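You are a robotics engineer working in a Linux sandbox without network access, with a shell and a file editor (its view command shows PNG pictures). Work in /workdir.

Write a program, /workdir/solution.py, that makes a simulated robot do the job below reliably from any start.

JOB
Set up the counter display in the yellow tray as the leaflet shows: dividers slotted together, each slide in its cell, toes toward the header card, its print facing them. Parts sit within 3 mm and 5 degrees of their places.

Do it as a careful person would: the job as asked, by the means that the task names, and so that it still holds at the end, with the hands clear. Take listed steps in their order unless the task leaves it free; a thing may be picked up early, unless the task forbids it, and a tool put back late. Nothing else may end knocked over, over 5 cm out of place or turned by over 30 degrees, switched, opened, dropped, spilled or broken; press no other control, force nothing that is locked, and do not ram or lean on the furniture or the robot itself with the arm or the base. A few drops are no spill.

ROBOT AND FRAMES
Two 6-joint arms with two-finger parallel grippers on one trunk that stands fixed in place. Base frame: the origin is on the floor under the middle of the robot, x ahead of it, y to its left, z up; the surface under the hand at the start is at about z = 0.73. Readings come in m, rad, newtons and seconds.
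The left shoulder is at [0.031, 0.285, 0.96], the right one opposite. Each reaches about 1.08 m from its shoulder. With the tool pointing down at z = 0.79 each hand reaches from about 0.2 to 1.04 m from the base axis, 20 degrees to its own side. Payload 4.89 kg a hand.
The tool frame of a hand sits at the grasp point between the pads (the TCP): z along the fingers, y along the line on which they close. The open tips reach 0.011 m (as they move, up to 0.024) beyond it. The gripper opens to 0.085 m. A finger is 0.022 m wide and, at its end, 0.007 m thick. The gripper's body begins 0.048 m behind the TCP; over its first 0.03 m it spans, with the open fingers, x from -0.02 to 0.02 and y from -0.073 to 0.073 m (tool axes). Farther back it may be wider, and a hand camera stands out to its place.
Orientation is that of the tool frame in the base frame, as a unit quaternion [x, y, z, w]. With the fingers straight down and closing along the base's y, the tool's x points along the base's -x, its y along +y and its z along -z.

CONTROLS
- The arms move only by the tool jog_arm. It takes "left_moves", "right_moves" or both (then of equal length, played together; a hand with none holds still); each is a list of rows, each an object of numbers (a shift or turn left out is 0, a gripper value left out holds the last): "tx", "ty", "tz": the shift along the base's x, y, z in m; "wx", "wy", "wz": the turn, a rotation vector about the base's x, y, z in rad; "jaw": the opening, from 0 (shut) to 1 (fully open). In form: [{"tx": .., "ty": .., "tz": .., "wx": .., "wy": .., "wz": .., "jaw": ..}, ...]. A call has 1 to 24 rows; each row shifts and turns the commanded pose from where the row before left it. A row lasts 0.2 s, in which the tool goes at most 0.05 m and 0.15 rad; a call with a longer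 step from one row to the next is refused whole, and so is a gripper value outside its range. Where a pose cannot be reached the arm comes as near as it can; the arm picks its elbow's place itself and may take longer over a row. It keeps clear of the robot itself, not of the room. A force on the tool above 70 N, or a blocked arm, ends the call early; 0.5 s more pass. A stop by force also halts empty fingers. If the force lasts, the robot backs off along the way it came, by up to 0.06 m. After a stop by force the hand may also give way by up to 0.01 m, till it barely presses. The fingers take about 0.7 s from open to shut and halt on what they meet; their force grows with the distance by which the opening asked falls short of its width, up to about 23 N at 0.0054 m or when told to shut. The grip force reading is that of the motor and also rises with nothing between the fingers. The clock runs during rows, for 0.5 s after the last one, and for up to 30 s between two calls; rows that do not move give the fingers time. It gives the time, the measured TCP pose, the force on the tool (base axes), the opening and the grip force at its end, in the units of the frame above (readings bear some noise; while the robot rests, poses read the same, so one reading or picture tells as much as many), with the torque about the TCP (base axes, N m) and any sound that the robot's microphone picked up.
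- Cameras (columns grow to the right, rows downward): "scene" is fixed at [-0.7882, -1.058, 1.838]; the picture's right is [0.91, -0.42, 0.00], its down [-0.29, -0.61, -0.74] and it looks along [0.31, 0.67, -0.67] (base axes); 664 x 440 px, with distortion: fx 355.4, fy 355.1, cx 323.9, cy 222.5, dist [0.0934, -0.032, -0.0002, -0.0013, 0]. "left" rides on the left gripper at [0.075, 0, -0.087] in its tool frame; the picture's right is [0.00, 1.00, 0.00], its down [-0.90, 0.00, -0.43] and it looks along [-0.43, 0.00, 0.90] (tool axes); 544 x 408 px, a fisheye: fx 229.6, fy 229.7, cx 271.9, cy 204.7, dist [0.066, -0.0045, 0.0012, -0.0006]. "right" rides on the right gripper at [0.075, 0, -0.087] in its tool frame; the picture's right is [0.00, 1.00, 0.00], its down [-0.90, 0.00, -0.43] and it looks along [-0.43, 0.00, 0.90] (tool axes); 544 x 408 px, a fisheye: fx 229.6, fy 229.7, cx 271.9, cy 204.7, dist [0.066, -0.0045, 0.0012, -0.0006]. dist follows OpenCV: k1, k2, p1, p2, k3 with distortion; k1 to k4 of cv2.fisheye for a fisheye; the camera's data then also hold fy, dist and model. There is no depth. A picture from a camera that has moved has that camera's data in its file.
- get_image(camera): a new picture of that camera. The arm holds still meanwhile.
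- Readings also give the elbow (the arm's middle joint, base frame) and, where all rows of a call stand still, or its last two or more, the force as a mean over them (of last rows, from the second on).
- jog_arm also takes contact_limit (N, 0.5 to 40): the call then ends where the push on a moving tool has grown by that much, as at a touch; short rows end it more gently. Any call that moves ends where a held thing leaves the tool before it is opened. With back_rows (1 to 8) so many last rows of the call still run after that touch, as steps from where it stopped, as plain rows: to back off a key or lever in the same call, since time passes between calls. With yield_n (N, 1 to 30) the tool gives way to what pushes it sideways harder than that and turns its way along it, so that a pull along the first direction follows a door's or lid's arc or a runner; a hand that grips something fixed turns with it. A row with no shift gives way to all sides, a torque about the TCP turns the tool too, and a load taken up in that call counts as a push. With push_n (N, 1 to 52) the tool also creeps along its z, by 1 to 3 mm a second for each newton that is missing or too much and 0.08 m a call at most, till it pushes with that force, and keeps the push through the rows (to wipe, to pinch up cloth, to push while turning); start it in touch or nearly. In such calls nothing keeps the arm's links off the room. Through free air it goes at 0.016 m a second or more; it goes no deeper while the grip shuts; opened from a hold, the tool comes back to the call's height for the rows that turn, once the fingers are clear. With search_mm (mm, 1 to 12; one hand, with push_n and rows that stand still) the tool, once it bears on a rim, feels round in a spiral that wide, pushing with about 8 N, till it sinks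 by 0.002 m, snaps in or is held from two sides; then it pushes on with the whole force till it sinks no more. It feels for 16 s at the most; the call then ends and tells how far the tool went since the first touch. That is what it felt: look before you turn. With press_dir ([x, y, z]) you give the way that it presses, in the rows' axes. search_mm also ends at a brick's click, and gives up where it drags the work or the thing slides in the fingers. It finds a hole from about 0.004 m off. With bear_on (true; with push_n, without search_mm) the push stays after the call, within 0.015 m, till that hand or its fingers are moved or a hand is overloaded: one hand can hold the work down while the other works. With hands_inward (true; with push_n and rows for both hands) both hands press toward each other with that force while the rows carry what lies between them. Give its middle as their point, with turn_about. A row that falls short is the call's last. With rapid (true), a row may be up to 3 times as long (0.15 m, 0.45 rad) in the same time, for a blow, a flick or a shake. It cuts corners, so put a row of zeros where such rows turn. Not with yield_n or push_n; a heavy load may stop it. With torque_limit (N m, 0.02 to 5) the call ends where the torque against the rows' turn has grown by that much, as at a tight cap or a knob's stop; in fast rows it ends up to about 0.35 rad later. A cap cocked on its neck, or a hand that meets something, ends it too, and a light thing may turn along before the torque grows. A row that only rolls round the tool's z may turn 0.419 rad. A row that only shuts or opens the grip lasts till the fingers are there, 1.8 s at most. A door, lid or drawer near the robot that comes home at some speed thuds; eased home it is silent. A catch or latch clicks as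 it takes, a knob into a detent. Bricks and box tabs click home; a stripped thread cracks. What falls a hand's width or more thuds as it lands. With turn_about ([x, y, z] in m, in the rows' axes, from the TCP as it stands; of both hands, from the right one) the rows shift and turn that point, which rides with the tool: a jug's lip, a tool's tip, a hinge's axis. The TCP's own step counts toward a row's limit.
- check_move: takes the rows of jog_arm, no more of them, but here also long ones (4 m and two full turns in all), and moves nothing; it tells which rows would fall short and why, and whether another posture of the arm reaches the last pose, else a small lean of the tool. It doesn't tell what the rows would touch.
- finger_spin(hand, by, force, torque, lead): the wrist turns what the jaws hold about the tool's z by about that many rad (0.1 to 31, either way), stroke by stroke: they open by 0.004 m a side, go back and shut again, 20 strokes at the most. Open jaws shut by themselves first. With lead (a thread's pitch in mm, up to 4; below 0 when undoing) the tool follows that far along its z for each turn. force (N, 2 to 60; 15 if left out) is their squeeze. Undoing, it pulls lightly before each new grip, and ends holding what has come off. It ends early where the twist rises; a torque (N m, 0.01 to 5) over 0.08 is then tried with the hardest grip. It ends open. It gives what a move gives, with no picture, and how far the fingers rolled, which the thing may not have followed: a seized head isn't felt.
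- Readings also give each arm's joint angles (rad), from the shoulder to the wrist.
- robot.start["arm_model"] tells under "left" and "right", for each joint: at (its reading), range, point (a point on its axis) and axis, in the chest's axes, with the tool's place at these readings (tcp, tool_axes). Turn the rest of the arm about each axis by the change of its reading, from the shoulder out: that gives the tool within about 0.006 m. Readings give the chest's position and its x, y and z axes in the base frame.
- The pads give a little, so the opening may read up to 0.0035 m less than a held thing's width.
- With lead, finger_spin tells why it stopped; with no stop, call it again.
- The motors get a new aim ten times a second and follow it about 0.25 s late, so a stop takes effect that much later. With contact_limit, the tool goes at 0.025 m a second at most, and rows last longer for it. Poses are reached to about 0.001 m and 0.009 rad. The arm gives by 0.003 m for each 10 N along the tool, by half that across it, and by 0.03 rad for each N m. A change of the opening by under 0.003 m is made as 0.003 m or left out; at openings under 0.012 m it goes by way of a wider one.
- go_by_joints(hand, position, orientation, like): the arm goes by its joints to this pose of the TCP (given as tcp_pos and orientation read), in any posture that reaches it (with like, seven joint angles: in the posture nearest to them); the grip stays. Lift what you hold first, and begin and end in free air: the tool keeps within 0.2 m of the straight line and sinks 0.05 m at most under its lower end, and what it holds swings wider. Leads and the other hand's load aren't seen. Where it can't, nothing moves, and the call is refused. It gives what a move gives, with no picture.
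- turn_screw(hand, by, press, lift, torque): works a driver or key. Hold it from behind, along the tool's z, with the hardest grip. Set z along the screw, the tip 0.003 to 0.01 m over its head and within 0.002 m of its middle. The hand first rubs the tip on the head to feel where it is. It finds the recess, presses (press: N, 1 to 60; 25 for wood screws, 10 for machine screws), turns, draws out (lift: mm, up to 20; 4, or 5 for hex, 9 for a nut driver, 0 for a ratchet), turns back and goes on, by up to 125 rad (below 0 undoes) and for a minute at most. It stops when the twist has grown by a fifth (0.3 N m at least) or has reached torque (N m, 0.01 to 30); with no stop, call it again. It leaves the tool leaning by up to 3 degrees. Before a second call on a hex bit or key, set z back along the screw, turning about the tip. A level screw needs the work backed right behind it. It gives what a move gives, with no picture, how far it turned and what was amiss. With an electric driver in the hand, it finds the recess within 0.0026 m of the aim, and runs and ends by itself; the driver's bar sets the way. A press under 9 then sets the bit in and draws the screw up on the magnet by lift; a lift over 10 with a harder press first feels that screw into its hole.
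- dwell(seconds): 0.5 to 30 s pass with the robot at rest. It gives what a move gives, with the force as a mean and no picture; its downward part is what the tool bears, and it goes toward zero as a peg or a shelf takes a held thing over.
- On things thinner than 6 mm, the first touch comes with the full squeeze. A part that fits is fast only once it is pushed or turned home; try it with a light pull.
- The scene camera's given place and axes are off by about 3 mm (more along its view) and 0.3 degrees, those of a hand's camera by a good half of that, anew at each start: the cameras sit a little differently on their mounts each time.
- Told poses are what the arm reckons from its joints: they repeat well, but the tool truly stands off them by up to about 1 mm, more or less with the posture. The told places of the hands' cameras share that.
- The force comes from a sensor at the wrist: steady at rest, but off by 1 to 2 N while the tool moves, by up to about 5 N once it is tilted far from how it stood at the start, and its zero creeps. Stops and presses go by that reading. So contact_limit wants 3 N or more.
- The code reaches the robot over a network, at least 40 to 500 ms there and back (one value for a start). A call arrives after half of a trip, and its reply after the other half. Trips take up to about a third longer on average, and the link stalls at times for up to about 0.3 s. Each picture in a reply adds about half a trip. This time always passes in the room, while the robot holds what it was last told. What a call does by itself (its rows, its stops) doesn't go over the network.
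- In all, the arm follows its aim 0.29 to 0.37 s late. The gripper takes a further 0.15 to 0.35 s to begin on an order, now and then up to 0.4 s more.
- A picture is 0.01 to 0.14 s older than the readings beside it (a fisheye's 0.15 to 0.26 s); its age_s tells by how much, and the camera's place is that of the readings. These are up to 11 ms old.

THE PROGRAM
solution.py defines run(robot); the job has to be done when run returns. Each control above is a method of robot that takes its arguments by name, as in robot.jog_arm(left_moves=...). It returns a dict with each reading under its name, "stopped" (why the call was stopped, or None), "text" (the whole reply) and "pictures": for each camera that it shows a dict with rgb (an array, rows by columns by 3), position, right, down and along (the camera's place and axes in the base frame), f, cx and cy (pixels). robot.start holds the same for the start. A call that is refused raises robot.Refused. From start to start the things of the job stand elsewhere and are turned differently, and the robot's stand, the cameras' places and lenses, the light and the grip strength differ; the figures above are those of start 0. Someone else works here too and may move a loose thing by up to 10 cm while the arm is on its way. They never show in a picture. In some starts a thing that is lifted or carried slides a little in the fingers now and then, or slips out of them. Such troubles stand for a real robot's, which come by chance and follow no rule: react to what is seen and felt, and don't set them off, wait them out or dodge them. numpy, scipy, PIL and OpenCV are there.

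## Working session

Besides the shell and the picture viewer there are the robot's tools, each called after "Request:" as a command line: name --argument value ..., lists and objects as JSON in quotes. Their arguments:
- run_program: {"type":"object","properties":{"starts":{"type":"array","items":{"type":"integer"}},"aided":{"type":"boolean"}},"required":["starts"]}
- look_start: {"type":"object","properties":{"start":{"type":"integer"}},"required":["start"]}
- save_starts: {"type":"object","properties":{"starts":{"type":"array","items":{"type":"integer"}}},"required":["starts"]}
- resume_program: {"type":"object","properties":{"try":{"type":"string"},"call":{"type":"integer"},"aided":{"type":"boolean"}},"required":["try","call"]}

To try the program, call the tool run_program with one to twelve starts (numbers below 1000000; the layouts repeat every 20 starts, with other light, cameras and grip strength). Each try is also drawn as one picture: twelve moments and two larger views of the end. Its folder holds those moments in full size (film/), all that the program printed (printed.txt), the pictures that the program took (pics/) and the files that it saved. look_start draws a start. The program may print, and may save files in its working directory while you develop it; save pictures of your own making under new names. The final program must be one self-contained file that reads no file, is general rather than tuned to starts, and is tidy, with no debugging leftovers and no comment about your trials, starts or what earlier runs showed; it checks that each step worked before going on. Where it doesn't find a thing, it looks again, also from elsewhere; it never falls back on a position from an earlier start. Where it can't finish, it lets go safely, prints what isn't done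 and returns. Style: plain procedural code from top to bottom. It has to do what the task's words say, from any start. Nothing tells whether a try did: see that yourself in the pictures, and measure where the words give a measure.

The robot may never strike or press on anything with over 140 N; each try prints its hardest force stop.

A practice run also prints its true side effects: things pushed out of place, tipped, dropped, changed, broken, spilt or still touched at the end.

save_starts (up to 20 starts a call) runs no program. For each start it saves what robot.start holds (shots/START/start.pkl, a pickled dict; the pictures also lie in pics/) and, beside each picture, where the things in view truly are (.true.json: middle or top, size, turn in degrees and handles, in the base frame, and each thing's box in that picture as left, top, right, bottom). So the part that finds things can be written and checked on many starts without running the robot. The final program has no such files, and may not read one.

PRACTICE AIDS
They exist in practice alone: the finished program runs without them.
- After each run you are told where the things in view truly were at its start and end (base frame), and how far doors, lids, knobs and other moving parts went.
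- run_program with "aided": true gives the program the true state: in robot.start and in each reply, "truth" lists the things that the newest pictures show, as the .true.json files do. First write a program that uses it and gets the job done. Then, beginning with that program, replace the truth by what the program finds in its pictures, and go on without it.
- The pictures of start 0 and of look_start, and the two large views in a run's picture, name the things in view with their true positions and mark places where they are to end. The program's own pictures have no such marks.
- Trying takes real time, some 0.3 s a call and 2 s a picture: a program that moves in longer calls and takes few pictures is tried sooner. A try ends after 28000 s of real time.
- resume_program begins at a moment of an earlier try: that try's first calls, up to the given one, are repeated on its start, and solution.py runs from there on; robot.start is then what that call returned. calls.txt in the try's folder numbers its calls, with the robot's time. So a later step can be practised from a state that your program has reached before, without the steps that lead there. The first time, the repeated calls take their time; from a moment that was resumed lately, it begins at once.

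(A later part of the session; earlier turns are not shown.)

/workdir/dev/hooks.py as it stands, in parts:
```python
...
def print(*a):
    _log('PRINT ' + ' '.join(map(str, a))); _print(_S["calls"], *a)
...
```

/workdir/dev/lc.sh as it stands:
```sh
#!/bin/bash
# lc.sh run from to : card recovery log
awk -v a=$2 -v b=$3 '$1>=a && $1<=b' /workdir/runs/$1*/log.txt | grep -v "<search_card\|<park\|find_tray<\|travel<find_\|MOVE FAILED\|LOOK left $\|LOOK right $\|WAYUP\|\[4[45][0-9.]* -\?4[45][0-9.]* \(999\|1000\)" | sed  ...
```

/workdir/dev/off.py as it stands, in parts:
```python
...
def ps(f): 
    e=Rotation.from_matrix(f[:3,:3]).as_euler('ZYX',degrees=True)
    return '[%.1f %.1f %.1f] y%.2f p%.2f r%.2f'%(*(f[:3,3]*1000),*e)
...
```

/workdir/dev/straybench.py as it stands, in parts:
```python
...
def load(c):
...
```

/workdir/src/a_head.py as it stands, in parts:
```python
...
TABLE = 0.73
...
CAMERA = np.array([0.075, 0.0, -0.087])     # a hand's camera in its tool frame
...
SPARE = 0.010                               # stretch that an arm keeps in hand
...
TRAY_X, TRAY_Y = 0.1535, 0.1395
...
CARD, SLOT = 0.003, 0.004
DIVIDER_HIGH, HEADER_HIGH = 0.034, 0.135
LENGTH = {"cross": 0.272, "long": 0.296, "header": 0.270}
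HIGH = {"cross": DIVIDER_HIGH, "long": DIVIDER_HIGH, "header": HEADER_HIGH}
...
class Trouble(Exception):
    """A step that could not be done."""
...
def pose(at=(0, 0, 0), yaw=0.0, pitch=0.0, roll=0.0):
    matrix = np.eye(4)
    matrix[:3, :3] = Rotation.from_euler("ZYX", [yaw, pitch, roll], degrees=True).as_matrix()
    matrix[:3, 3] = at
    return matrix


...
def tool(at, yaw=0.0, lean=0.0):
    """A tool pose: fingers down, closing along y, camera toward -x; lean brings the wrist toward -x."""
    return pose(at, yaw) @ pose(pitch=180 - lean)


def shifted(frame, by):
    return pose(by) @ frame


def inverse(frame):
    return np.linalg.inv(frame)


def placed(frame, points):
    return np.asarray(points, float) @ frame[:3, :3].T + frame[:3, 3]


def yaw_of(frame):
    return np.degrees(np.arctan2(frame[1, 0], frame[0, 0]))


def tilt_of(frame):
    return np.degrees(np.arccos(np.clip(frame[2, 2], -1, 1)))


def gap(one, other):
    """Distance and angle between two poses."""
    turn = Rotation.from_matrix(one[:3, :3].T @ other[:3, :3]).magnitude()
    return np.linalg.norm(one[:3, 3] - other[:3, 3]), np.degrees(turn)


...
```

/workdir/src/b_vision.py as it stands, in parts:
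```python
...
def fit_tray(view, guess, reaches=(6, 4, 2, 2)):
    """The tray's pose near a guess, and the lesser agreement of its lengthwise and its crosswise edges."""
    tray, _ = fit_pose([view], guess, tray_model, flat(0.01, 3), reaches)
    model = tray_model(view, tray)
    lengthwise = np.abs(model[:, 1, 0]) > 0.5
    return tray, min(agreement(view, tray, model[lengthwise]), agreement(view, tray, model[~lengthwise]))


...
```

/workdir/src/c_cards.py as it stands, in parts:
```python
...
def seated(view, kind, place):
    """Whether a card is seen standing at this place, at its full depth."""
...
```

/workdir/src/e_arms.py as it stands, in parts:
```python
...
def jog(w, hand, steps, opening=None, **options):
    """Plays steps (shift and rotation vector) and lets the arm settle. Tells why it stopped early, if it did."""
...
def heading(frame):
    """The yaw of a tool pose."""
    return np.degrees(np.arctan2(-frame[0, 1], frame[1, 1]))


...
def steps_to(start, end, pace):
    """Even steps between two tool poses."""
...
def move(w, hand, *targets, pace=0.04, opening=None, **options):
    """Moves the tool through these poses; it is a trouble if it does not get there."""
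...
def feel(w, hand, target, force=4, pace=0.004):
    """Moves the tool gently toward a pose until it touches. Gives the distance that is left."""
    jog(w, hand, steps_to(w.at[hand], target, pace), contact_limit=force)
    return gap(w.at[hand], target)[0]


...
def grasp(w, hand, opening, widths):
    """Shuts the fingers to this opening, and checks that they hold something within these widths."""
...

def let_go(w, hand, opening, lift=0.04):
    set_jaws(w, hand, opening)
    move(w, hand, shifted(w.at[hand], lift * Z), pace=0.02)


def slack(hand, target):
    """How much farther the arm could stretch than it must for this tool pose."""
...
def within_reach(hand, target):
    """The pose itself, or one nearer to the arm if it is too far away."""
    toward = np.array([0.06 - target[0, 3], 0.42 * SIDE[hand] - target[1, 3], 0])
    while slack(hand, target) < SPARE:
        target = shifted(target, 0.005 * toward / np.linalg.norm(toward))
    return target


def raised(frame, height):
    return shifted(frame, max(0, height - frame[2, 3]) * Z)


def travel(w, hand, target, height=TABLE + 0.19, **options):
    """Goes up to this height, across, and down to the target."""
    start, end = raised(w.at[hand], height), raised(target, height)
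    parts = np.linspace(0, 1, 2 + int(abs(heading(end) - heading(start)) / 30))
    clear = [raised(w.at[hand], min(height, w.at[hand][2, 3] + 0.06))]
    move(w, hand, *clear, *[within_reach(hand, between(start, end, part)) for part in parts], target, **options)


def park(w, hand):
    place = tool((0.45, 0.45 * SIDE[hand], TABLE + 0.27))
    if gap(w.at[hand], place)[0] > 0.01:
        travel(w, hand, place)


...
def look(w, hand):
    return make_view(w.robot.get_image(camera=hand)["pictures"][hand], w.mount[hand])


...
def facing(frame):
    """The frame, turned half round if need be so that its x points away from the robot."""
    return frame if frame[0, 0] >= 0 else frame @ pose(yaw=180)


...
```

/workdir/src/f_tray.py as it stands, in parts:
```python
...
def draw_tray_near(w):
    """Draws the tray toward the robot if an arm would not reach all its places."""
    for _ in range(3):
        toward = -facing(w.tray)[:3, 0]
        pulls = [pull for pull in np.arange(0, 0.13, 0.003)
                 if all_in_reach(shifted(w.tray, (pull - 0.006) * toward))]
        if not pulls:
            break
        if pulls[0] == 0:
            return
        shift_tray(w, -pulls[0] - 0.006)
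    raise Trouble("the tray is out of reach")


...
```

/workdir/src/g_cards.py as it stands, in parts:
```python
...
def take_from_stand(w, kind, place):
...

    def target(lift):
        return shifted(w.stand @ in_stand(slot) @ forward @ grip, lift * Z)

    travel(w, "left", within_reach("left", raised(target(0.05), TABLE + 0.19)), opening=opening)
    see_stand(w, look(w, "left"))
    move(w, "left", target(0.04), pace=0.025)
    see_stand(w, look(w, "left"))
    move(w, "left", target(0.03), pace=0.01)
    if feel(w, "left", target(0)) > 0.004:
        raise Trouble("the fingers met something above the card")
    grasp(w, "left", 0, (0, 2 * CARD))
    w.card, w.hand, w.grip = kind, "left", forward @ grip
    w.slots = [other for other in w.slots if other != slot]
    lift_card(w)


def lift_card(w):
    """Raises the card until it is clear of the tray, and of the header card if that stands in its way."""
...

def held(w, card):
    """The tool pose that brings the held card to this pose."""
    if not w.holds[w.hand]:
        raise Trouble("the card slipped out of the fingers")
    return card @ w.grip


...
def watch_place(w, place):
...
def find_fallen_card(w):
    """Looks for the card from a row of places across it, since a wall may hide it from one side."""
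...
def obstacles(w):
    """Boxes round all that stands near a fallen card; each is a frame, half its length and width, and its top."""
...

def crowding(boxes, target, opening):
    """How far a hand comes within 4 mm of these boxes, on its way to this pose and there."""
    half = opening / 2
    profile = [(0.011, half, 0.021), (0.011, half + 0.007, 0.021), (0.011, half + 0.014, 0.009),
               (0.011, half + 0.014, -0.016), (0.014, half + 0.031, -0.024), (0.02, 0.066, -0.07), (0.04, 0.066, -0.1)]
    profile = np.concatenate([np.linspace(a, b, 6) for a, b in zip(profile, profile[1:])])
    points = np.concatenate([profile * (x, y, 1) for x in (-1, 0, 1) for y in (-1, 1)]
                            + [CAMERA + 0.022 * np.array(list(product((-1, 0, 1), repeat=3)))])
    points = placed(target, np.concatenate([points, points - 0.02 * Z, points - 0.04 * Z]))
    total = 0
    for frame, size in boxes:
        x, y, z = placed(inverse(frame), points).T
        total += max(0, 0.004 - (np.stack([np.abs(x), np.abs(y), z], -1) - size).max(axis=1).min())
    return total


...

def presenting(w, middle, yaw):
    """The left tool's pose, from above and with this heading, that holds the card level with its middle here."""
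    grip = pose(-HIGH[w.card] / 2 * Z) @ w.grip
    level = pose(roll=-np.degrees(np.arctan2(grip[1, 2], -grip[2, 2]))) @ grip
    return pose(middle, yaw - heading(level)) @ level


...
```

```bash
cd /workdir && dev/lc.sh 027_start313 199 262 | grep -v "travel: l .* w8[45]\|line_up"; echo; dev/lc.sh 027_start318 44 75 | grep -v "travel: l .* w8[45]\|line_up"; echo;  dev/lc.sh 027_start318 288 330 | grep -v "travel: l .* w8[45]\|line_up"; echo; dev/lc.sh 027_start310 295 330 | grep -v "travel: l .* w8[45]\|line_up"
```

```text
199  576 grasp: l [680.1 383.8 779.9] h3.7 F[-0.3, 0.2, 0.2] w2.8 g24.5 
200  579 DROP in lift_card row 3 of 6 at [680.1 383.6 840.1] h3.6
201  581 PRINT Trying again: the left hand did not get to its place (dropped on purpose).
215  614 best_of: CARD [817.8 408.6 753.6] y3.8 r-90.1 sh0.75
215  614 best_of: CARD [795.1 241.9 727.9] y3.9 r-51.0 sh0.58
215  614 best_of: CARD [776.0 240.8 726.0] y3.9 p-0.5 r-48.5 sh0.58
216  625 travel: l [784.8 406.7 919.9] h4.0 F[0.5, 0.9, -1.2] w45.1 g0.1 
217  631 take_fallen_card: l [784.9 406.9 823.9] h3.6 F[-0.2, -0.7, 1.3] w45.1 g0.1 STOP row 22 force
217  631 PRINT Trying again: the left hand did not get to its place (row 22 force
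231  664 best_of: CARD [817.9 408.7 753.6] y3.8 p0.1 r-91.9 sh0.76
231  664 best_of: CARD [737.1 229.7 709.3] y-0.6 p-0.3 r153.5 sh0.61
231  664 best_of: CARD [753.8 227.9 707.5] y-0.9 p0.3 r-26.3 sh0.56
232  675 travel: l [850.2 412.2 920.1] h3.6 F[0.8, 0.9, 0.5] w45.1 g0.0 
233  681 take_fallen_card: l [850.7 412.1 824.0] h3.6 F[-1.0, 0.1, 0.8] w45.1 g0.1 STOP row 22 force
233  681 PRINT Trying again: the left hand did not get to its place (row 22 force
247  714 best_of: CARD [817.8 408.5 754.0] y3.7 p-0.1 r-92.9 sh0.77
247  714 best_of: CARD [817.8 408.5 754.1] y3.7 p-0.1 r-92.9 sh0.47
247  714 best_of: CARD [813.8 452.5 710.5] y3.7 p0.4 r7.9 sh0.70
249  727 travel: l [668.0 354.5 919.9] h3.7 F[0.5, 0.2, 0.2] w27.2 g0.0 
251  736 take_fallen_card: l [668.0 354.5 777.5] h4.0 F[0.5, -0.7, 0.1] w27.2 g0.2 
252  741 feel: l [682.5 383.4 761.7] h4.0 F[0.9, -0.7, -0.6] w27.2 g0.0 
253  743 grasp: l [682.0 384.2 768.0] h6.5 F[-0.2, 1.7, 13.5] w3.6 g25.7 
254  746 take_fallen_card: l [682.5 383.6 780.9] h4.0 F[1.0, -0.3, -1.4] w3.1 g25.2 
254  746 PRINT Trying again: the left hand did not get to its place (out of reach).
256  755 travel: r [675.2 50.6 1042.9] h0.3 F[0.0, 0.0, 0.4] w85.1 g0.1 
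259  765 pass_to_right: l [629.4 91.4 1000.2] h0.1 F[0.4, 0.0, -0.8] w2.8 g25.5 
260  768 pass_to_right: l [604.1 94.6 835.3] h-0.8 F[-0.6, 0.8, 0.1] w2.8 g24.7 
261  774 travel: r [767.0 -74.6 927.3] h98.9 F[-1.0, 0.1, 0.7] w85.1 g0.2 
262  774 see_card: LOOK right display[0.786, -0.025, 0.756] y75 t0 three-s[0.788, -0.025, 0.751] y-105 t0 one-slo[0.741, 0.092, 0.829] y-1 t175 one-slo[0.788, -0.024, 0.751] y-15 t0 one-slo[0.805, 0.04, 0.751] 
262  774 see_card: tray [746.7 88.9 730.0] y179.3 sh0.04
262  774 PRINT Trying again: the tray is not where it was.

 48  124 best_of: CARD [690.9 34.0 769.2] y-75.4 p-8.0 r-1.8 sh0.95
 48  124 best_of: CARD [690.8 34.1 769.8] y-75.3 p-7.8 r-1.5 sh0.93
 48  124 best_of: CARD [526.2 20.9 763.5] y-81.2 p-7.4 r-75.1 sh0.51
 49  136 travel: l [681.3 72.7 919.7] h-75.3 F[0.8, 0.5, -0.2] w18.0 g0.2 
 50  141 take_fallen_card: l [681.7 72.9 820.3] h-75.3 F[1.0, -0.1, 0.1] w18.0 g0.1 
 51  146 feel: l [681.2 68.8 786.2] h-75.2 F[1.0, 0.9, 0.0] w18.0 g0.1 
 52  148 grasp: l [681.2 68.8 786.2] h-75.2 F[1.0, 1.2, 0.0] w2.8 g25.0 
 53  151 take_fallen_card: l [681.3 69.0 805.5] h-75.2 F[0.4, -0.1, -0.8] w2.8 g24.8 
 54  151 take_fallen_card: LOOK left three-s[0.691, 0.036, 0.789] y-75 t8
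 54  151 take_fallen_card: tray [690.9 39.5 730.0] y4.1 sh0.99
 55  153 lift_card: l [681.6 68.7 850.2] h-75.2 F[0.6, -0.2, -1.0] w2.8 g24.6 
 56  155 insert_card: l [680.8 76.4 850.0] h-75.2 F[0.4, -0.2, -0.3] w2.8 g25.2 
 57  157 insert_card: l [686.2 70.8 830.3] h-85.9 F[0.5, -0.1, -0.8] w2.8 g24.5 
 58  157 insert_card: LOOK left three-s[0.689, 0.04, 0.809] y-86 t0
 58  157 see_tray: tray [690.7 39.1 730.0] y4.2 sh0.96
 59  162 travel: r [520.9 26.2 927.7] h4.2 F[0.7, -1.4, -0.6] w85.2 g0.0 
 60  162 see_card: tray [690.4 42.0 730.0] y4.4 sh0.65
 60  162 insert_card: GRIP [-32.6 -0.3 37.6] y-180.0 p-0.4 r-180.0 intray [-1.8 -0.7 63.0] y-90.0 p-0.4 r0.2
 61  164 insert_card: l [686.1 71.2 823.4] h-85.9 F[0.4, 1.0, -0.8] w2.8 g25.2 
 64  171 feel: l [686.0 70.2 807.6] h-85.8 F[0.3, 0.1, -1.7] w2.8 g24.4 
 65  174 lower_cross: l [686.8 70.0 794.9] h-85.9 F[0.4, 0.3, 0.2] w2.8 g25.0 
 66  177 feel: l [686.9 69.9 781.8] h-85.9 F[0.8, 0.3, 0.1] w2.8 g24.5 
 67  179 set_jaws: l [686.9 69.8 781.8] h-85.9 F[1.1, 0.3, -0.2] w14.0 g0.0 
 68  181 let_go: l [686.5 69.9 831.6] h-85.9 F[0.6, 0.2, -0.9] w14.0 g0.1 
 69  181 insert_card: LOOK right three-s[0.69, 0.039, 0.751] y-86 t0
 69  181 insert_card: tray [690.8 40.5 730.0] y4.4 sh0.81
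 69  181 insert_card: SEATED False
 69  181 PRINT Trying again: the card is not seated.

288  786 DROP in lift_card row 3 of 6 at [716.8 435.2 929.9] h10.7
289  787 PRINT Trying again: the left hand did not get to its place (dropped on purpose).
303  818 find_fallen_card: LOOK left slatted[0.695, 0.682, 0.736] y-90 t0
303  818 best_of: CARD [708.0 457.9 684.7] y9.7 p3.0 r-159.0 sh0.42
303  818 best_of: CARD [739.3 259.8 669.8] y10.5 p0.5 r-4.6 sh0.39
303  818 best_of: CARD [722.7 437.3 810.8] y9.4 p4.1 r-0.5 sh0.89
304  839 travel: l [697.5 433.8 920.1] h9.8 F[-0.1, 0.8, -0.1] w18.4 g0.0 
305  840 take_fallen_card: l [697.5 433.9 919.0] h9.2 F[-0.4, 0.4, -0.1] w18.4 g0.1 
306  845 feel: l [695.9 434.4 884.8] h9.2 F[0.4, 0.0, 0.7] w18.4 g0.0 
307  848 grasp: l [695.9 434.4 884.8] h9.2 F[0.3, 0.1, 0.9] w2.8 g25.1 
308  850 take_fallen_card: l [695.4 434.4 904.3] h9.2 F[-0.4, 0.6, -0.6] w2.8 g25.1 
309  852 lift_card: l [695.4 434.3 949.1] h9.2 F[0.0, 0.6, -0.3] w2.8 g24.9 
310  856 insert_card: l [667.2 32.4 949.5] h9.2 F[-0.2, 1.0, -0.7] w2.8 g24.9 
311  861 insert_card: l [829.5 79.2 936.0] h-85.5 F[-0.6, 0.5, -0.2] w2.8 g24.8 
312  861 insert_card: LOOK left header [0.832, 0.048, 0.866] y-85 t0
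312  861 see_tray: tray [690.7 35.5 730.0] y4.2 sh0.82
313  867 travel: r [671.8 33.1 927.8] h4.1 F[0.7, -0.1, -0.9] w85.2 g0.0 
314  867 see_card: tray [688.4 38.2 730.0] y4.2 sh0.92
314  867 insert_card: GRIP [-31.7 -0.4 137.0] y-180.0 p0.1 r-180.0 intray [142.0 1.7 69.2] y-89.7 p-0.1 r-0.1
315  869 insert_card: l [829.2 77.3 929.1] h-86.0 F[0.1, 0.8, -0.2] w2.8 g24.8 
320  878 lower_header: l [837.4 77.6 913.2] h-85.7 F[-0.4, 0.5, -0.4] w2.8 g24.5 
321  881 feel: l [838.0 78.3 901.4] h-85.7 F[-0.2, 0.5, -0.6] w2.8 g24.7 STOP row 10 force
322  882 feel: l [838.3 78.7 899.4] h-85.9 F[-0.7, 1.2, 0.7] w2.8 g24.5 STOP row 4 force
323  884 ease_down: l [838.2 78.8 900.2] h-85.9 F[-0.5, 0.7, 0.2] w2.8 g24.7 
324  886 feel: l [838.1 78.9 898.2] h-85.9 F[-0.7, 1.4, 2.0] w2.8 g25.2 
325  888 feel: l [836.9 78.2 878.8] h-85.9 F[-0.4, 0.8, -0.2] w2.8 g24.2 STOP row 7 force
325  888 PRINT Trying again: the header card stuck on its way down.
328  902 travel: r [675.8 49.7 1042.3] h-0.1 F[-0.4, 0.2, 0.0] w85.2 g0.1 

295  750 DROP in insert_card row 9 of 13 at [685.0 128.4 929.9] h-15.6
296  751 PRINT Trying again: the left hand did not get to its place (dropped on purpose).
310  778 best_of: CARD [680.1 152.3 772.3] y-15.5 p0.3 r90.4 sh0.96
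310  778 best_of: CARD [680.0 152.0 772.2] y-15.4 p0.3 r91.1 sh0.96
310  778 best_of: CARD [680.0 152.1 772.4] y-15.5 p0.4 r91.3 sh0.97
312  801 travel: l [622.9 71.4 919.7] h-15.6 F[2.4, -0.5, -1.8] w32.0 g0.0 
314  807 take_fallen_card: l [623.2 71.2 804.9] h-16.2 F[2.4, -0.2, -1.3] w32.0 g0.0 
315  812 feel: l [630.3 95.8 781.9] h-15.6 F[2.2, -0.4, -0.5] w32.0 g0.0 STOP row 20 force
316  814 grasp: l [630.3 95.6 784.2] h-15.0 F[1.7, -0.9, 3.9] w14.8 g42.8 
317  816 take_fallen_card: l [630.5 96.1 802.9] h-14.9 F[1.8, -0.2, 2.7] w11.2 g43.6 
318  816 take_fallen_card: LOOK left header [0.68, 0.154, 0.782] y-16 t79
318  816 take_fallen_card: tray [684.5 129.6 730.0] y0.8 sh0.90
319  819 lift_card: l [630.2 96.1 890.8] h-15.6 F[2.1, -0.3, -2.1] w2.8 g38.6 
320  821 insert_card: l [626.3 39.6 891.4] h-15.6 F[1.8, -0.2, -2.0] w2.8 g38.3 
321  825 insert_card: l [825.3 163.0 936.6] h-89.0 F[0.3, 0.4, -1.4] w2.8 g38.3 
322  825 insert_card: LOOK left display[0.679, 0.104, 0.756] y-89 t0 three-s[0.677, 0.103, 0.751] y-89 t0 one-slo[0.675, 0.171, 0.751] y1 t0 one-slo[0.677, 0.104, 0.751] y1 t0 one-slo[0.679, 0.037, 0.751] y1 t0
322  825 see_tray: tray [679.9 120.6 730.0] y1.1 sh0.33
322  825 PRINT Trying again: the tray is not where it was.
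324  834 travel: r [675.3 50.2 1042.7] h-0.1 F[-0.1, -0.4, 0.1] w84.8 g0.1 
327  843 insert_card: l [645.7 105.2 1000.0] h-0.5 F[1.2, -0.1, -1.7] w2.8 g39.0 
328  848 insert_card: l [821.3 141.0 937.9] h-88.4 F[0.3, 0.0, -2.0] w2.8 g38.2 
329  848 insert_card: LOOK left header [0.822, 0.107, 0.862] y-88 t1
329  848 see_tray: tray [680.0 102.9 730.0] y1.3 sh0.81
330  853 travel: r [661.6 102.3 926.9] h1.7 F[-0.6, -1.7, -0.2] w84.8 g0.1 
```

```bash
cd /workdir && for d in runs/027*; do echo $d; awk '/DROP/{print} /CARD /{match($0,/sh[-0-9.]+/); s=substr($0,RSTART+2); if($1!=c){if(b!="")print b; b="";m=-9}; c=$1; if(s+0>m){m=s+0;b=$0}} /PRINT/{if(b!=""){print b;b=""}; if($0!~/on purpose/)print} /===/{if(b!=""){print b;b=""}} /grasp<take_fallen|pass_to_right.*grasp|grasp<pass_to_right/{if(b!=""){print b;b=""};print}' $d/log.txt | sed 's/best_of<find_fallen_card: //; s/jog<//' | cut -c1-120; done
```

```text
runs/027_start305
 42  107 DROP in insert_card row 7 of 13 at [693.3 152.8 837.1] h-79.8
 57  135 CARD [692.1 151.7 743.1] y-60.0 p-0.2 r-4.4 sh0.84
103  250 DROP in insert_card row 0 of 1 at [667.8 217.6 826.2] h2.7
119  284 CARD [695.2 218.1 751.2] y2.8 p0.1 r-1.7 sh0.92
134  329 DROP in insert_card row 6 of 10 at [782.7 318.8 837.9] h1.5
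149  358 CARD [851.1 368.6 753.8] y1.6 p0.2 r88.6 sh0.99
198  496 DROP in lift_card row 3 of 5 at [712.2 463.4 840.0] h1.3
213  524 CARD [850.6 467.3 755.2] y1.3 p-0.2 r0.4 sh0.87
223  559 PRINT Trying again: the tray is not where it was.
251  632 PRINT Trying again: the card stand was not found.
265  668 PRINT Trying again: the card stand was not found.
279  704 PRINT Trying again: the card stand was not found.
293  740 PRINT Trying again: the card stand was not found.
307  776 PRINT Trying again: the card stand was not found.
321  812 PRINT Trying again: the card stand was not found.
335  848 PRINT Trying again: the card stand was not found.
349  884 PRINT Stopped: the card stand was not found. Not done: the header card, putting the tray back, the last check.
350  888 PRINT END real 1138 s, sim 888 s, calls 350, looks 111
runs/027_start309
 33   86 DROP in insert_card row 5 of 12 at [704.6 -5.6 836.9] h-78.2
 48  115 CARD [704.3 -6.8 751.6] y-57.7 p-0.0 r0.0 sh0.93
 88  217 DROP in lift_card row 4 of 6 at [729.9 235.4 837.8] h-12.3
103  246 CARD [749.6 225.5 754.7] y-10.1 p-0.0 r88.2 sh0.99
153  392 DROP in insert_card row 9 of 10 at [683.4 -1.4 837.5] h-12.3
168  422 CARD [700.5 -15.6 772.2] y-16.7 p-0.1 r88.8 sh0.98
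222  567 DROP in insert_card row 0 of 12 at [615.2 255.2 840.5] h-12.2
237  596 CARD [772.8 334.4 769.4] y-11.6 p-0.1 r-0.5 sh0.87
267  676 DROP in lift_card row 3 of 6 at [782.2 378.6 930.4] h-12.6
282  705 CARD [778.1 384.3 810.7] y-12.2 p-4.2 r-5.4 sh0.88
308  784 PRINT END real 1032 s, sim 784 s, calls 308, looks 75
runs/027_start310
 41  105 DROP in insert_card row 2 of 10 at [704.5 245.5 838.2] h-16.2
 56  134 CARD [714.9 317.3 763.7] y-12.8 p-0.1 r50.8 sh0.77
 92  228 DROP in insert_card row 5 of 7 at [667.0 137.7 836.7] h-15.7
107  257 CARD [682.6 127.9 770.4] y-23.1 p0.6 r91.3 sh0.99
162  404 DROP in insert_card row 2 of 9 at [677.6 218.1 838.1] h-15.9
177  432 CARD [704.0 279.1 767.1] y-10.7 p-10.9 r60.7 sh0.90
228  577 DROP in insert_card row 6 of 11 at [556.9 196.6 839.9] h-16.1
243  606 CARD [698.0 219.5 777.7] y-15.7 p-2.4 r90.0 sh0.99
295  750 DROP in insert_card row 9 of 13 at [685.0 128.4 929.9] h-15.6
310  778 CARD [680.0 152.1 772.4] y-15.5 p0.4 r91.3 sh0.97
322  825 PRINT Trying again: the tray is not where it was.
356  908 PRINT END real 1165 s, sim 908 s, calls 356, looks 82
runs/027_start312
 42  111 DROP in insert_card row 1 of 15 at [724.1 88.9 837.7] h-29.0
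 57  143 CARD [724.1 88.4 752.0] y-9.1 p-0.1 r-1.7 sh0.92
 67  184 PRINT Trying again: the left hand did not get to its place (stopped in row 8 (left hand): the held thing left t
 81  214 CARD [723.9 88.1 751.9] y-9.4 p0.0 r-1.5 sh0.95
 95  262 PRINT Trying again: the card is wedged in the tray.
109  293 CARD [724.1 87.5 752.3] y-9.6 p-0.0 r1.9 sh0.95
148  399 DROP in insert_card row 1 of 7 at [714.2 145.2 837.0] h6.0
163  431 CARD [757.7 252.9 742.3] y2.8 p0.1 r51.8 sh0.89
167  451 PRINT Trying again: the fingers met something beside the card.
181  481 CARD [757.9 252.1 742.2] y2.5 p0.2 r52.6 sh0.88
187  513 PRINT Trying again: the left hand did not get to its place (out of reach).
194  528 PRINT Trying again: the tray was not found.
201  543 PRINT Trying again: the tray was not found.
208  559 PRINT Trying again: the tray was not found.
215  575 PRINT Trying again: the tray was not found.
222  590 PRINT Stopped: the tray was not found. Not done: a long divider, a long divider, a long divider, keeping the tr
229  617 PRINT END real 785 s, sim 617 s, calls 229, looks 70
runs/027_start313
 44  129 DROP in insert_card row 4 of 14 at [741.3 94.3 837.5] h-54.4
 59  164 CARD [740.5 92.8 751.5] y-29.5 p0.0 r-1.5 sh0.93
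 97  279 DROP in insert_card row 1 of 7 at [744.0 146.2 837.5] h3.6
112  314 CARD [805.0 218.3 772.0] y4.1 p0.1 r90.0 sh1.00
170  489 DROP in insert_card row 0 of 1 at [721.4 90.9 826.2] h-0.7
186  530 CARD [738.2 90.6 751.5] y-0.7 p-0.1 r-0.8 sh0.91
200  579 DROP in lift_card row 3 of 6 at [680.1 383.6 840.1] h3.6
215  614 CARD [817.8 408.6 753.6] y3.8 p-0.0 r-90.1 sh0.75
217  631 PRINT Trying again: the left hand did not get to its place (stopped in row 22 (left hand): the force on the too
231  664 CARD [817.9 408.7 753.6] y3.8 p0.1 r-91.9 sh0.76
233  681 PRINT Trying again: the left hand did not get to its place (stopped in row 22 (left hand): the force on the too
247  714 CARD [817.8 408.5 754.0] y3.7 p-0.1 r-92.9 sh0.77
254  746 PRINT Trying again: the left hand did not get to its place (out of reach).
262  774 PRINT Trying again: the tray is not where it was.
280  845 PRINT Trying again: the left hand did not get to its place (out of reach).
282  849 PRINT Trying again: the left hand did not get to its place (out of reach).
284  852 PRINT Stopped: the left hand did not get to its place (out of reach). Not done: a long divider, keeping the tra
292  874 PRINT The right hand is not clear: the right hand did not get to its place (out of reach).
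292  874 PRINT END real 1033 s, sim 874 s, calls 292, looks 75
runs/027_start314
 32   85 DROP in insert_card row 0 of 10 at [684.7 306.8 837.1] h2.5
 47  117 CARD [683.5 390.6 766.2] y2.6 p0.1 r41.1 sh0.70
 56  157 PRINT Trying again: the tray is not where it was.
 65  186 PRINT Trying again: the card was not seen in the fingers.
 75  221 PRINT Trying again: the card was not seen in the fingers.
 85  256 PRINT Trying again: the card was not seen in the fingers.
 95  291 PRINT Trying again: the card was not seen in the fingers.
105  326 PRINT Trying again: the card was not seen in the fingers.
115  361 PRINT Stopped: the card was not seen in the fingers. Not done: the cross divider, a long divider, a long divide
122  387 PRINT END real 581 s, sim 387 s, calls 122, looks 37
runs/027_start318
 33   91 DROP in insert_card row 11 of 14 at [689.1 38.8 831.6] h-85.9
 48  124 CARD [690.9 34.0 769.2] y-75.4 p-8.0 r-1.8 sh0.95
 69  181 PRINT Trying again: the card is not seated.
 84  218 CARD [689.2 37.0 751.1] y-85.7 p0.1 r-1.8 sh0.91
122  326 DROP in insert_card row 7 of 9 at [670.6 34.2 837.5] h10.2
137  359 CARD [698.8 51.0 771.0] y11.6 p-5.1 r89.2 sh0.99
190  516 DROP in insert_card row 1 of 2 at [667.6 34.1 830.3] h4.0
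205  549 CARD [685.7 35.3 751.4] y4.1 p0.1 r0.5 sh0.94
221  602 DROP in insert_card row 2 of 4 at [544.5 91.7 833.9] h4.1
236  635 CARD [681.2 101.7 772.6] y4.0 p-0.0 r-91.0 sh0.99
288  786 DROP in lift_card row 3 of 6 at [716.8 435.2 929.9] h10.7
303  818 CARD [722.7 437.3 810.8] y9.4 p4.1 r-0.5 sh0.89
325  888 PRINT Trying again: the header card stuck on its way down.
348  957 PRINT END real 1175 s, sim 957 s, calls 348, looks 87
runs/027_start319
 27   72 PRINT Trying again: the left fingers did not get hold.
 31   87 PRINT Trying again: the tray is out of reach.
 34   96 PRINT Trying again: the tray is out of reach.
 37  105 PRINT Trying again: the tray is out of reach.
 40  114 PRINT Trying again: the tray is out of reach.
 43  122 PRINT Trying again: the tray is out of reach.
 46  132 PRINT Trying again: the tray is out of reach.
 49  140 PRINT Stopped: the tray is out of reach. Not done: bringing the tray within reach, the cross divider, a long di
 49  140 PRINT END real 149 s, sim 140 s, calls 49, looks 17
```

```bash
cd /workdir && cat > /tmp/a.py <<'E'
import re,glob,numpy as np
for kind in ('take_from_stand','take_fallen_card'):
    out=[]
    for f in sorted(glob.glob('/workdir/runs/0[12]*/log.txt')):
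        L=[l for l in open(f) if re.search(r': l \[',l)]
        for i,l in enumerate(L):
            if 'grasp<'+kind in l and 'grasp<' not in L[i-1] and i+2<len(L):
                F=lambda s:eval(re.search(r'F(\[.*?\])',s).group(1))[2]
                W=lambda s:re.search(r' w(\S+)',s).group(1)
                z=float(re.search(r'\[\S+ \S+ (\S+)\]',l).group(1))
                if kind=='take_from_stand': out.append((z>850,round(F(L[i+1])-F(L[i-2]),1),round(F(L[i+1])-F(L[i-1]),1)))
                else: print(f[14:26],l.split()[0],'z',z,'before %.1f %.1f'%(F(L[i-2]),F(L[i-1])),'after',[(F(s),W(s)) for s in L[i:i+3]])
    if out:
        o=np.array(out)
        for h in (0,1): print('header' if h else 'divider',len(o[o[:,0]==h]),np.percentile(o[o[:,0]==h][:,1:],[0,5,50,95,100],axis=0).T)
E
python3 /tmp/a.py; grep -h -B4 -A3 "wedged" runs/01[78]*/log.txt runs/019*/log.txt | cut -c1-150 | head -30
```

```text
divider 77 [[-1.9  -1.42 -0.7   0.2   0.3 ]
 [-2.1  -1.72 -0.6   0.2   0.9 ]]
header 17 [[-1.7  -1.38 -0.8   0.06  0.3 ]
 [-1.6  -1.36 -0.7   0.    0.  ]]
019_start105 74 z 773.8 before 0.3 0.0 after [(-0.1, '2.8'), (-0.7, '2.8'), (-0.7, '2.8')]
019_start105 138 z 773.9 before 0.5 -0.3 after [(-0.3, '2.8'), (-0.6, '2.8'), (-0.2, '2.8')]
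019_start105 201 z 773.0 before 0.3 -0.2 after [(0.3, '2.8'), (-0.6, '2.8'), (-0.3, '2.8')]
019_start105 263 z 774.0 before 0.3 -0.4 after [(-0.6, '2.8'), (-0.9, '2.8'), (-0.2, '2.8')]
019_start105 328 z 869.1 before -0.4 -0.2 after [(-0.4, '2.8'), (-0.7, '2.8'), (-0.9, '2.8')]
023_start312 128 z 774.1 before 0.4 0.6 after [(0.7, '3.1'), (-0.1, '2.7'), (-0.3, '2.7')]
```

```bash
cd /workdir && python3 - <<'E'
def sub(f,a,b):
    s=open(f).read(); assert s.count(a)==1,(f,a,s.count(a)); open(f,'w').write(s.replace(a,b))
sub('src/e_arms.py','''def let_go(''','''def load_on(w, hand):
    """The weight that the wrist reads at rest."""
    return -w.robot.dwell(seconds=0.5)[hand + "_contact_force"][2]


def let_go(''')
sub('src/f_tray.py','np.arange(0, 0.13, 0.003)','np.arange(0, 0.22, 0.003)')
sub('src/g_cards.py','''    move(w, "left", target(0.03), pace=0.01)
    if feel''','''    move(w, "left", target(0.03), pace=0.01)
    empty = load_on(w, "left")
    if feel''')
s=open('src/g_cards.py').read()
a=s.index('''    lift_card(w)


def lift_card'''); b=s.index('def held(')
s=s[:a]+'''    lift_card(w, empty, CARD)


def lift_card(w, empty, width):
    """Raises the card until it is clear of the tray, and of the header card if that stands in its way.
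    If the load or the fingers' opening shows that more than the card comes along, it is let down again."""
    taken = w.at["left"]
    corners = [(side * LENGTH[w.card] / 2, 0, z) for side in (1, -1) for z in (0, HIGH[w.card])]
    lowest = placed(taken @ inverse(w.grip), corners)[:, 2].min()
    clear = TABLE + (0.16 if w.card != "header" and w.stand[0, 0] < 0 else 0.068)
    stopped = jog(w, "left", steps_to(taken, shifted(taken, max(0.03, clear - lowest) * Z), 0.008))
    if not w.holds["left"]:
        raise Trouble("the card slipped out of the fingers")
    if stopped or load_on(w, "left") > empty + 1.6 or w.width["left"] > width + 0.0015:
        feel(w, "left", taken)
        let_go(w, "left", w.width["left"] + 0.012)
        raise Trouble("something else came up with the card")


'''+s[b:]
a=s.index('def crowding'); b=s.index('def presenting')
s=s[:a]+'''def room_for_hand(boxes, target, opening, shut):
    """How near a hand comes to each of these boxes, on its way to this pose and while it shuts there."""
    def outline(half):
        corners = [(0.011, half, 0.021), (0.011, half + 0.007, 0.021), (0.011, half + 0.014, 0.009),
                   (0.011, half + 0.014, -0.016), (0.014, half + 0.031, -0.024), (0.02, 0.066, -0.07),
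                   (0.04, 0.066, -0.1)]
        profile = np.concatenate([np.linspace(a, b, 6) for a, b in zip(corners, corners[1:])])
        return np.concatenate([profile * (x, y, 1) for x in (-1, 0, 1) for y in (-1, 1)]
                              + [CAMERA + 0.022 * np.array(list(product((-1, 0, 1), repeat=3)))])

    points = [outline(opening / 2) - back * Z for back in (0, 0.02, 0.04)]
    points = placed(target, np.concatenate(points + [outline(shut / 2), outline((opening + shut) / 4)]))
    local = np.array([placed(inverse(frame), points) for frame, _ in boxes])
    local[..., :2] = np.abs(local[..., :2])
    return (local - np.array([size for _, size in boxes])[:, None]).max(axis=2).min(axis=1)


def best_approach(w, options):
    """Of these options (tool pose, opening, opening when shut, dislike, ...), the best that has room and has not
    failed yet; or None."""
    boxes, choices = obstacles(w), []
    for option in options:
        target, opening, shut, dislike = option[:4]
        if (tilt_of(target) > 118 and abs(heading(target)) < 140 and slack("left", shifted(target, 0.1 * Z)) > SPARE
                and not any(np.all(np.less(gap(target, missed), (0.015, 10))) for missed in w.missed)):
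            room = room_for_hand(boxes, target, opening, shut)
            if room.min() > 0:
                choices.append((dislike + (180 - tilt_of(target)) / 2 + 8000 * np.sum(0.004 - room[room < 0.004]), option))
    return min(choices, key=lambda choice: choice[0], default=(0, None))[1]


def card_grips(kind, card):
    """Ways to take a card, by its faces or across its edges; each ends with the grip that results once the
    fingers have turned the card square to them. An upright card may stand in a slot, and must not be turned."""
    end = LENGTH[kind] / 2 - 0.015
    spots = [*product((-0.1, -0.033, 0.033, 0.1), (-28, 0, 28)), (-end, 28), (-end, 0), (end, 0), (end, -28)]
    for (along, lean), yaw, side in product(spots, (0, 180), (1, -1)):
        middle = pose((along, 0, HIGH[kind] / 2))
        hand = pose(pitch=-lean) @ tool((0, 0, 0), yaw)
        dislike = 100 * abs(along) + abs(lean) / 4
        for askew, deep in product(range(-45, 46, 15) if abs(card[2, 2]) < 0.96 else [0], (0.01, 0.004)):
            rim = middle @ pose(roll=90 - 90 * side) @ pose((HIGH[kind] / 2 - deep) * Z)
            before, after = (rim @ pose(roll=roll) @ hand @ pose(-0.014 * Z) for roll in (askew, 0))
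            yield (card @ before, 0.018 + abs(askew) * 0.0003, CARD,
                   dislike + abs(askew) + 10 * (side < 0) + 20 * (deep < 0.01), after)
        if kind != "header":
            pinch = middle @ pose(roll=90 * side) @ hand @ pose(-0.021 * Z)
            yield card @ pinch, DIVIDER_HIGH + 0.011, DIVIDER_HIGH, dislike + 20, pinch


def reach_for_card(w, target, opening, beyond):
    """Brings the left fingers to this pose, and gently a little beyond. Gives the load on the empty hand."""
    w.missed.append(target)
    ready = target @ pose(-0.035 * Z)
    travel(w, "left", within_reach("left", raised(ready, TABLE + 0.19)), opening=opening)
    move(w, "left", ready, pace=0.005, contact_limit=4)
    empty = load_on(w, "left")
    if feel(w, "left", target @ pose(beyond * Z), 3, 0.002) > 0.004 + 2 * beyond:
        raise Trouble("the fingers met something beside the card")
    return empty


def take_fallen_card(w, target, opening, shut, grip):
    empty = reach_for_card(w, target, opening, 0.003 * (shut > CARD))
    grasp(w, "left", 0, (shut - 0.005, shut + 0.003 if shut > CARD else opening - 0.004))
    w.hand, w.grip = "left", grip
    lift_card(w, empty, shut)
    w.missed = []


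def draw_card_out(w, card):
    """Sets the fingertips on a card that leaves no room for a grip, and draws it into the open."""
    middle = card @ pose(HIGH[w.card] / 2 * Z)
    level = facing(pose(middle[:3, 3], yaw_of(card)))
    way, inward = -0.065 * level[:3, 0], (w.tray - middle)[:3, 3] * (1, 1, 0)
    if np.linalg.norm(inward) < TRAY_Y and middle[2, 3] < TABLE + 0.025:
        way = 0.04 * np.sign(inward @ level[:3, 1]) * level[:3, 1]
    options = []
    for along, up, roll, yaw, lean in product((-0.13, -0.07, 0, 0.07, 0.13), (-0.008, 0, 0.008), (-25, 0, 25),
                                              (-90, 0, 90), (0, 25)):
        spot = placed(middle, (along, 0, up if abs(card[2, 2]) < 0.96 else np.sign(card[2, 2]) * HIGH[w.card] / 2))
        target = pose(spot + 0.002 * Z, yaw_of(level), -lean, roll) @ tool((0, 0, 0), yaw) @ pose(-0.021 * Z)
        options.append((target, 0, 0, 1000 * abs(up) + 50 * abs(along)))
    touch = best_approach(w, options)
    if touch is None:
        w.missed = []
        raise Trouble("the card lies so that it cannot be taken")
    reach_for_card(w, touch[0], 0, 0.006)
    jog(w, "left", steps_to(w.at["left"], shifted(w.at["left"], way), 0.004), push_n=4, press_dir=[0, 0, -1])
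    move(w, "left", w.at["left"] @ pose(-0.04 * Z), pace=0.01)
    w.spot, w.missed = shifted(card, way), []


def fallen_home(w, card, place):
    if tilt_of(card) > 5 or gap(card, w.tray @ place)[0] > 0.012:
        return False
    park(w, "left")
    watch_place(w, place)
    view = look(w, "right")
    park(w, "right")
    return seated(view, w.card, fit_tray(view, w.tray)[0] @ place)


def retake_card(w, place):
    """Takes up the card that has left the fingers, unless it has fallen home."""
    for _ in range(3):
        card, top = find_fallen_card(w), pose(DIVIDER_HIGH * Z)
        if w.card != "header" and tilt_of(card) < 22:       # it stands in a slot, so it is upright under its upper edge
            card = card @ top @ pose(roll=-np.degrees(np.arcsin(card[2, 1]))) @ inverse(top)
        w.spot = card
        if fallen_home(w, card, place):
            return
        choice = best_approach(w, card_grips(w.card, card))
        if choice is not None:
            return take_fallen_card(w, *choice[:3], choice[4])
        draw_card_out(w, card)
    raise Trouble("the card could not be freed")


'''+s[b:]
open('src/g_cards.py','w').write(s)
E
cat > dev/gripbench.py <<'E'
exec(open('/workdir/dev/off.py').read())
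import re,sys,time
from multiprocessing import Pool
cases=[]
for d in sorted(glob.glob('/workdir/runs/%s'%sys.argv[1])):
    best={}
    for l in open(d+'/log.txt'):
        m=re.search(r'CARD \[(\S+) (\S+) (\S+)\] y(\S+) p(\S+) r(\S+) sh(\S+)',l)
        if m:
            c=int(l.split()[0]); v=list(map(float,m.groups()))
            if c not in best or v[6]>best[c][6]: best[c]=v
    cases+=[(d,c,v) for c,v in best.items()]
def one(a):
    d,c,v=a; w=SimpleNamespace(**pickle.load(open(d+'/v%03d.pkl'%c,'rb'))['w']); w.missed=[]
    card=pose(np.array(v[:3])/1000,*v[3:6])@pose(-HIGH[w.card]/2*Z); t=time.time()
    o=best_approach(w,card_grips(w.card,card)); s='%s %d %s %s -> '%(d[-12:],c,w.card,v[:6])
    if o is None:
        out=[]
        g=globals(); g['reach_for_card']=lambda w,t,*a:(_ for _ in ()).throw(Trouble('touch '+ps(inverse(pose(np.array(v[:3])/1000,v[3]))@t@pose(0.021*Z))+' room %.1f'%(1000*room_for_hand(obstacles(w),t,0,0).min())))
        try: draw_card_out(w,card)
        except Trouble as e: return s+'NONE; '+str(e)
    return s+'open %.0f grip %s tilt %.0f room %.1f (%.1fs)'%(o[1]*1000,np.round(o[4][:3,3]*1000),180-tilt_of(o[0]),1000*room_for_hand(obstacles(w),*o[:3]).min(),time.time()-t)
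with Pool(2) as p: print('\n'.join(p.map(one,cases)))
E
python3 dev/gripbench.py '027*'
```

```text
027_start305 57 cross [692.1, 151.7, 743.1, -60.0, -0.2, -4.4] -> open 18 grip [-33.   0.  38.] tilt 4 room 7.7 (0.1s)
027_start305 119 long [695.2, 218.1, 751.2, 2.8, 0.1, -1.7] -> open 18 grip [-33.   0.  38.] tilt 2 room 14.8 (0.1s)
027_start305 149 long [851.1, 368.6, 753.8, 1.6, 0.2, 88.6] -> open 45 grip [-33.  21.  17.] tilt 1 room 15.2 (0.2s)
027_start305 213 long [850.6, 467.3, 755.2, 1.3, -0.2, 0.4] -> open 18 grip [-140.    0.   36.] tilt 28 room 2.8 (0.1s)
027_start309 48 cross [704.3, -6.8, 751.6, -57.7, -0.0, 0.0] -> open 18 grip [-33.   0.  38.] tilt 0 room 17.6 (0.1s)
027_start309 103 long [749.6, 225.5, 754.7, -10.1, -0.0, 88.2] -> open 45 grip [-33.  21.  17.] tilt 2 room 4.2 (0.2s)
027_start309 168 long [700.5, -15.6, 772.2, -16.7, -0.1, 88.8] -> open 45 grip [-33.  21.  17.] tilt 1 room 10.7 (0.2s)
027_start309 237 long [772.8, 334.4, 769.4, -11.6, -0.1, -0.5] -> open 18 grip [-140.    0.   36.] tilt 28 room 5.1 (0.1s)
027_start309 282 header [778.1, 384.3, 810.7, -12.2, -4.2, -5.4] -> open 18 grip [-33.   0. 139.] tilt 7 room 104.1 (0.1s)
027_start310 56 cross [714.9, 317.3, 763.7, -12.8, -0.1, 50.8] -> open 22 grip [-33.   0.  38.] tilt 36 room 4.1 (0.3s)
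027_start310 107 long [682.6, 127.9, 770.4, -23.1, 0.6, 91.3] -> open 45 grip [-33.  21.  17.] tilt 1 room 7.5 (0.2s)
027_start310 177 long [704.0, 279.1, 767.1, -10.7, -10.9, 60.7] -> open 45 grip [33. 21. 17.] tilt 31 room 9.4 (0.3s)
027_start310 243 long [698.0, 219.5, 777.7, -15.7, -2.4, 90.0] -> open 45 grip [-33.  21.  17.] tilt 2 room 5.9 (0.2s)
027_start310 310 header [680.0, 152.1, 772.4, -15.5, 0.4, 91.3] -> NONE; touch [0.0 0.0 2.0] y90.00 p0.00 r-180.00 room 6.4
027_start312 57 cross [724.1, 88.4, 752.0, -9.1, -0.1, -1.7] -> open 18 grip [-33.   0.  38.] tilt 2 room 17.4 (0.1s)
027_start312 81 cross [723.9, 88.1, 751.9, -9.4, 0.0, -1.5] -> open 18 grip [-33.   0.  38.] tilt 2 room 17.5 (0.1s)
027_start312 109 cross [724.1, 87.5, 752.3, -9.6, -0.0, 1.9] -> open 18 grip [-33.   0.  38.] tilt 2 room 17.8 (0.1s)
027_start312 163 long [757.7, 252.9, 742.3, 2.8, 0.1, 51.8] -> NONE; touch [-0.0 -0.0 2.0] y90.00 p0.00 r-180.00 room 9.0
027_start312 181 long [757.9, 252.1, 742.2, 2.5, 0.2, 52.6] -> NONE; touch [0.0 -0.0 2.0] y90.00 p0.00 r-180.00 room 9.8
027_start313 59 cross [740.5, 92.8, 751.5, -29.5, 0.0, -1.5] -> open 18 grip [-33.   0.  38.] tilt 2 room 17.1 (0.1s)
027_start313 112 long [805.0, 218.3, 772.0, 4.1, 0.1, 90.0] -> open 45 grip [33. 21. 17.] tilt 0 room 5.1 (0.2s)
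027_start313 186 long [738.2, 90.6, 751.5, -0.7, -0.1, -0.8] -> open 18 grip [-33.   0.  38.] tilt 1 room 17.2 (0.1s)
027_start313 215 long [817.8, 408.6, 753.6, 3.8, -0.0, -90.1] -> open 32 grip [-133.   -0.  -10.] tilt 45 room 2.6 (0.2s)
027_start313 231 long [817.9, 408.7, 753.6, 3.8, 0.1, -91.9] -> open 32 grip [-133.   -0.  -10.] tilt 43 room 3.1 (0.2s)
027_start313 247 long [817.8, 408.5, 754.0, 3.7, -0.1, -92.9] -> open 32 grip [-133.   -0.  -10.] tilt 42 room 2.9 (0.2s)
027_start314 47 cross [683.5, 390.6, 766.2, 2.6, 0.1, 41.1] -> NONE; touch [0.0 0.0 2.0] y-90.00 p0.00 r180.00 room 1.9
027_start318 48 cross [690.9, 34.0, 769.2, -75.4, -8.0, -1.8] -> open 18 grip [-33.   0.  38.] tilt 8 room 28.6 (0.1s)
027_start318 84 cross [689.2, 37.0, 751.1, -85.7, 0.1, -1.8] -> open 18 grip [-33.   0.  38.] tilt 2 room 16.6 (0.1s)
027_start318 137 long [698.8, 51.0, 771.0, 11.6, -5.1, 89.2] -> open 45 grip [-33.  21.  17.] tilt 5 room 5.1 (0.2s)
027_start318 205 long [685.7, 35.3, 751.4, 4.1, 0.1, 0.5] -> open 18 grip [-33.   0.  38.] tilt 1 room 17.3 (0.1s)
027_start318 236 long [681.2, 101.7, 772.6, 4.0, -0.0, -91.0] -> open 45 grip [-33. -21.  17.] tilt 1 room 21.9 (0.2s)
027_start318 303 header [722.7, 437.3, 810.8, 9.4, 4.1, -0.5] -> open 18 grip [-33.   0. 139.] tilt 4 room 110.6 (0.1s)
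```

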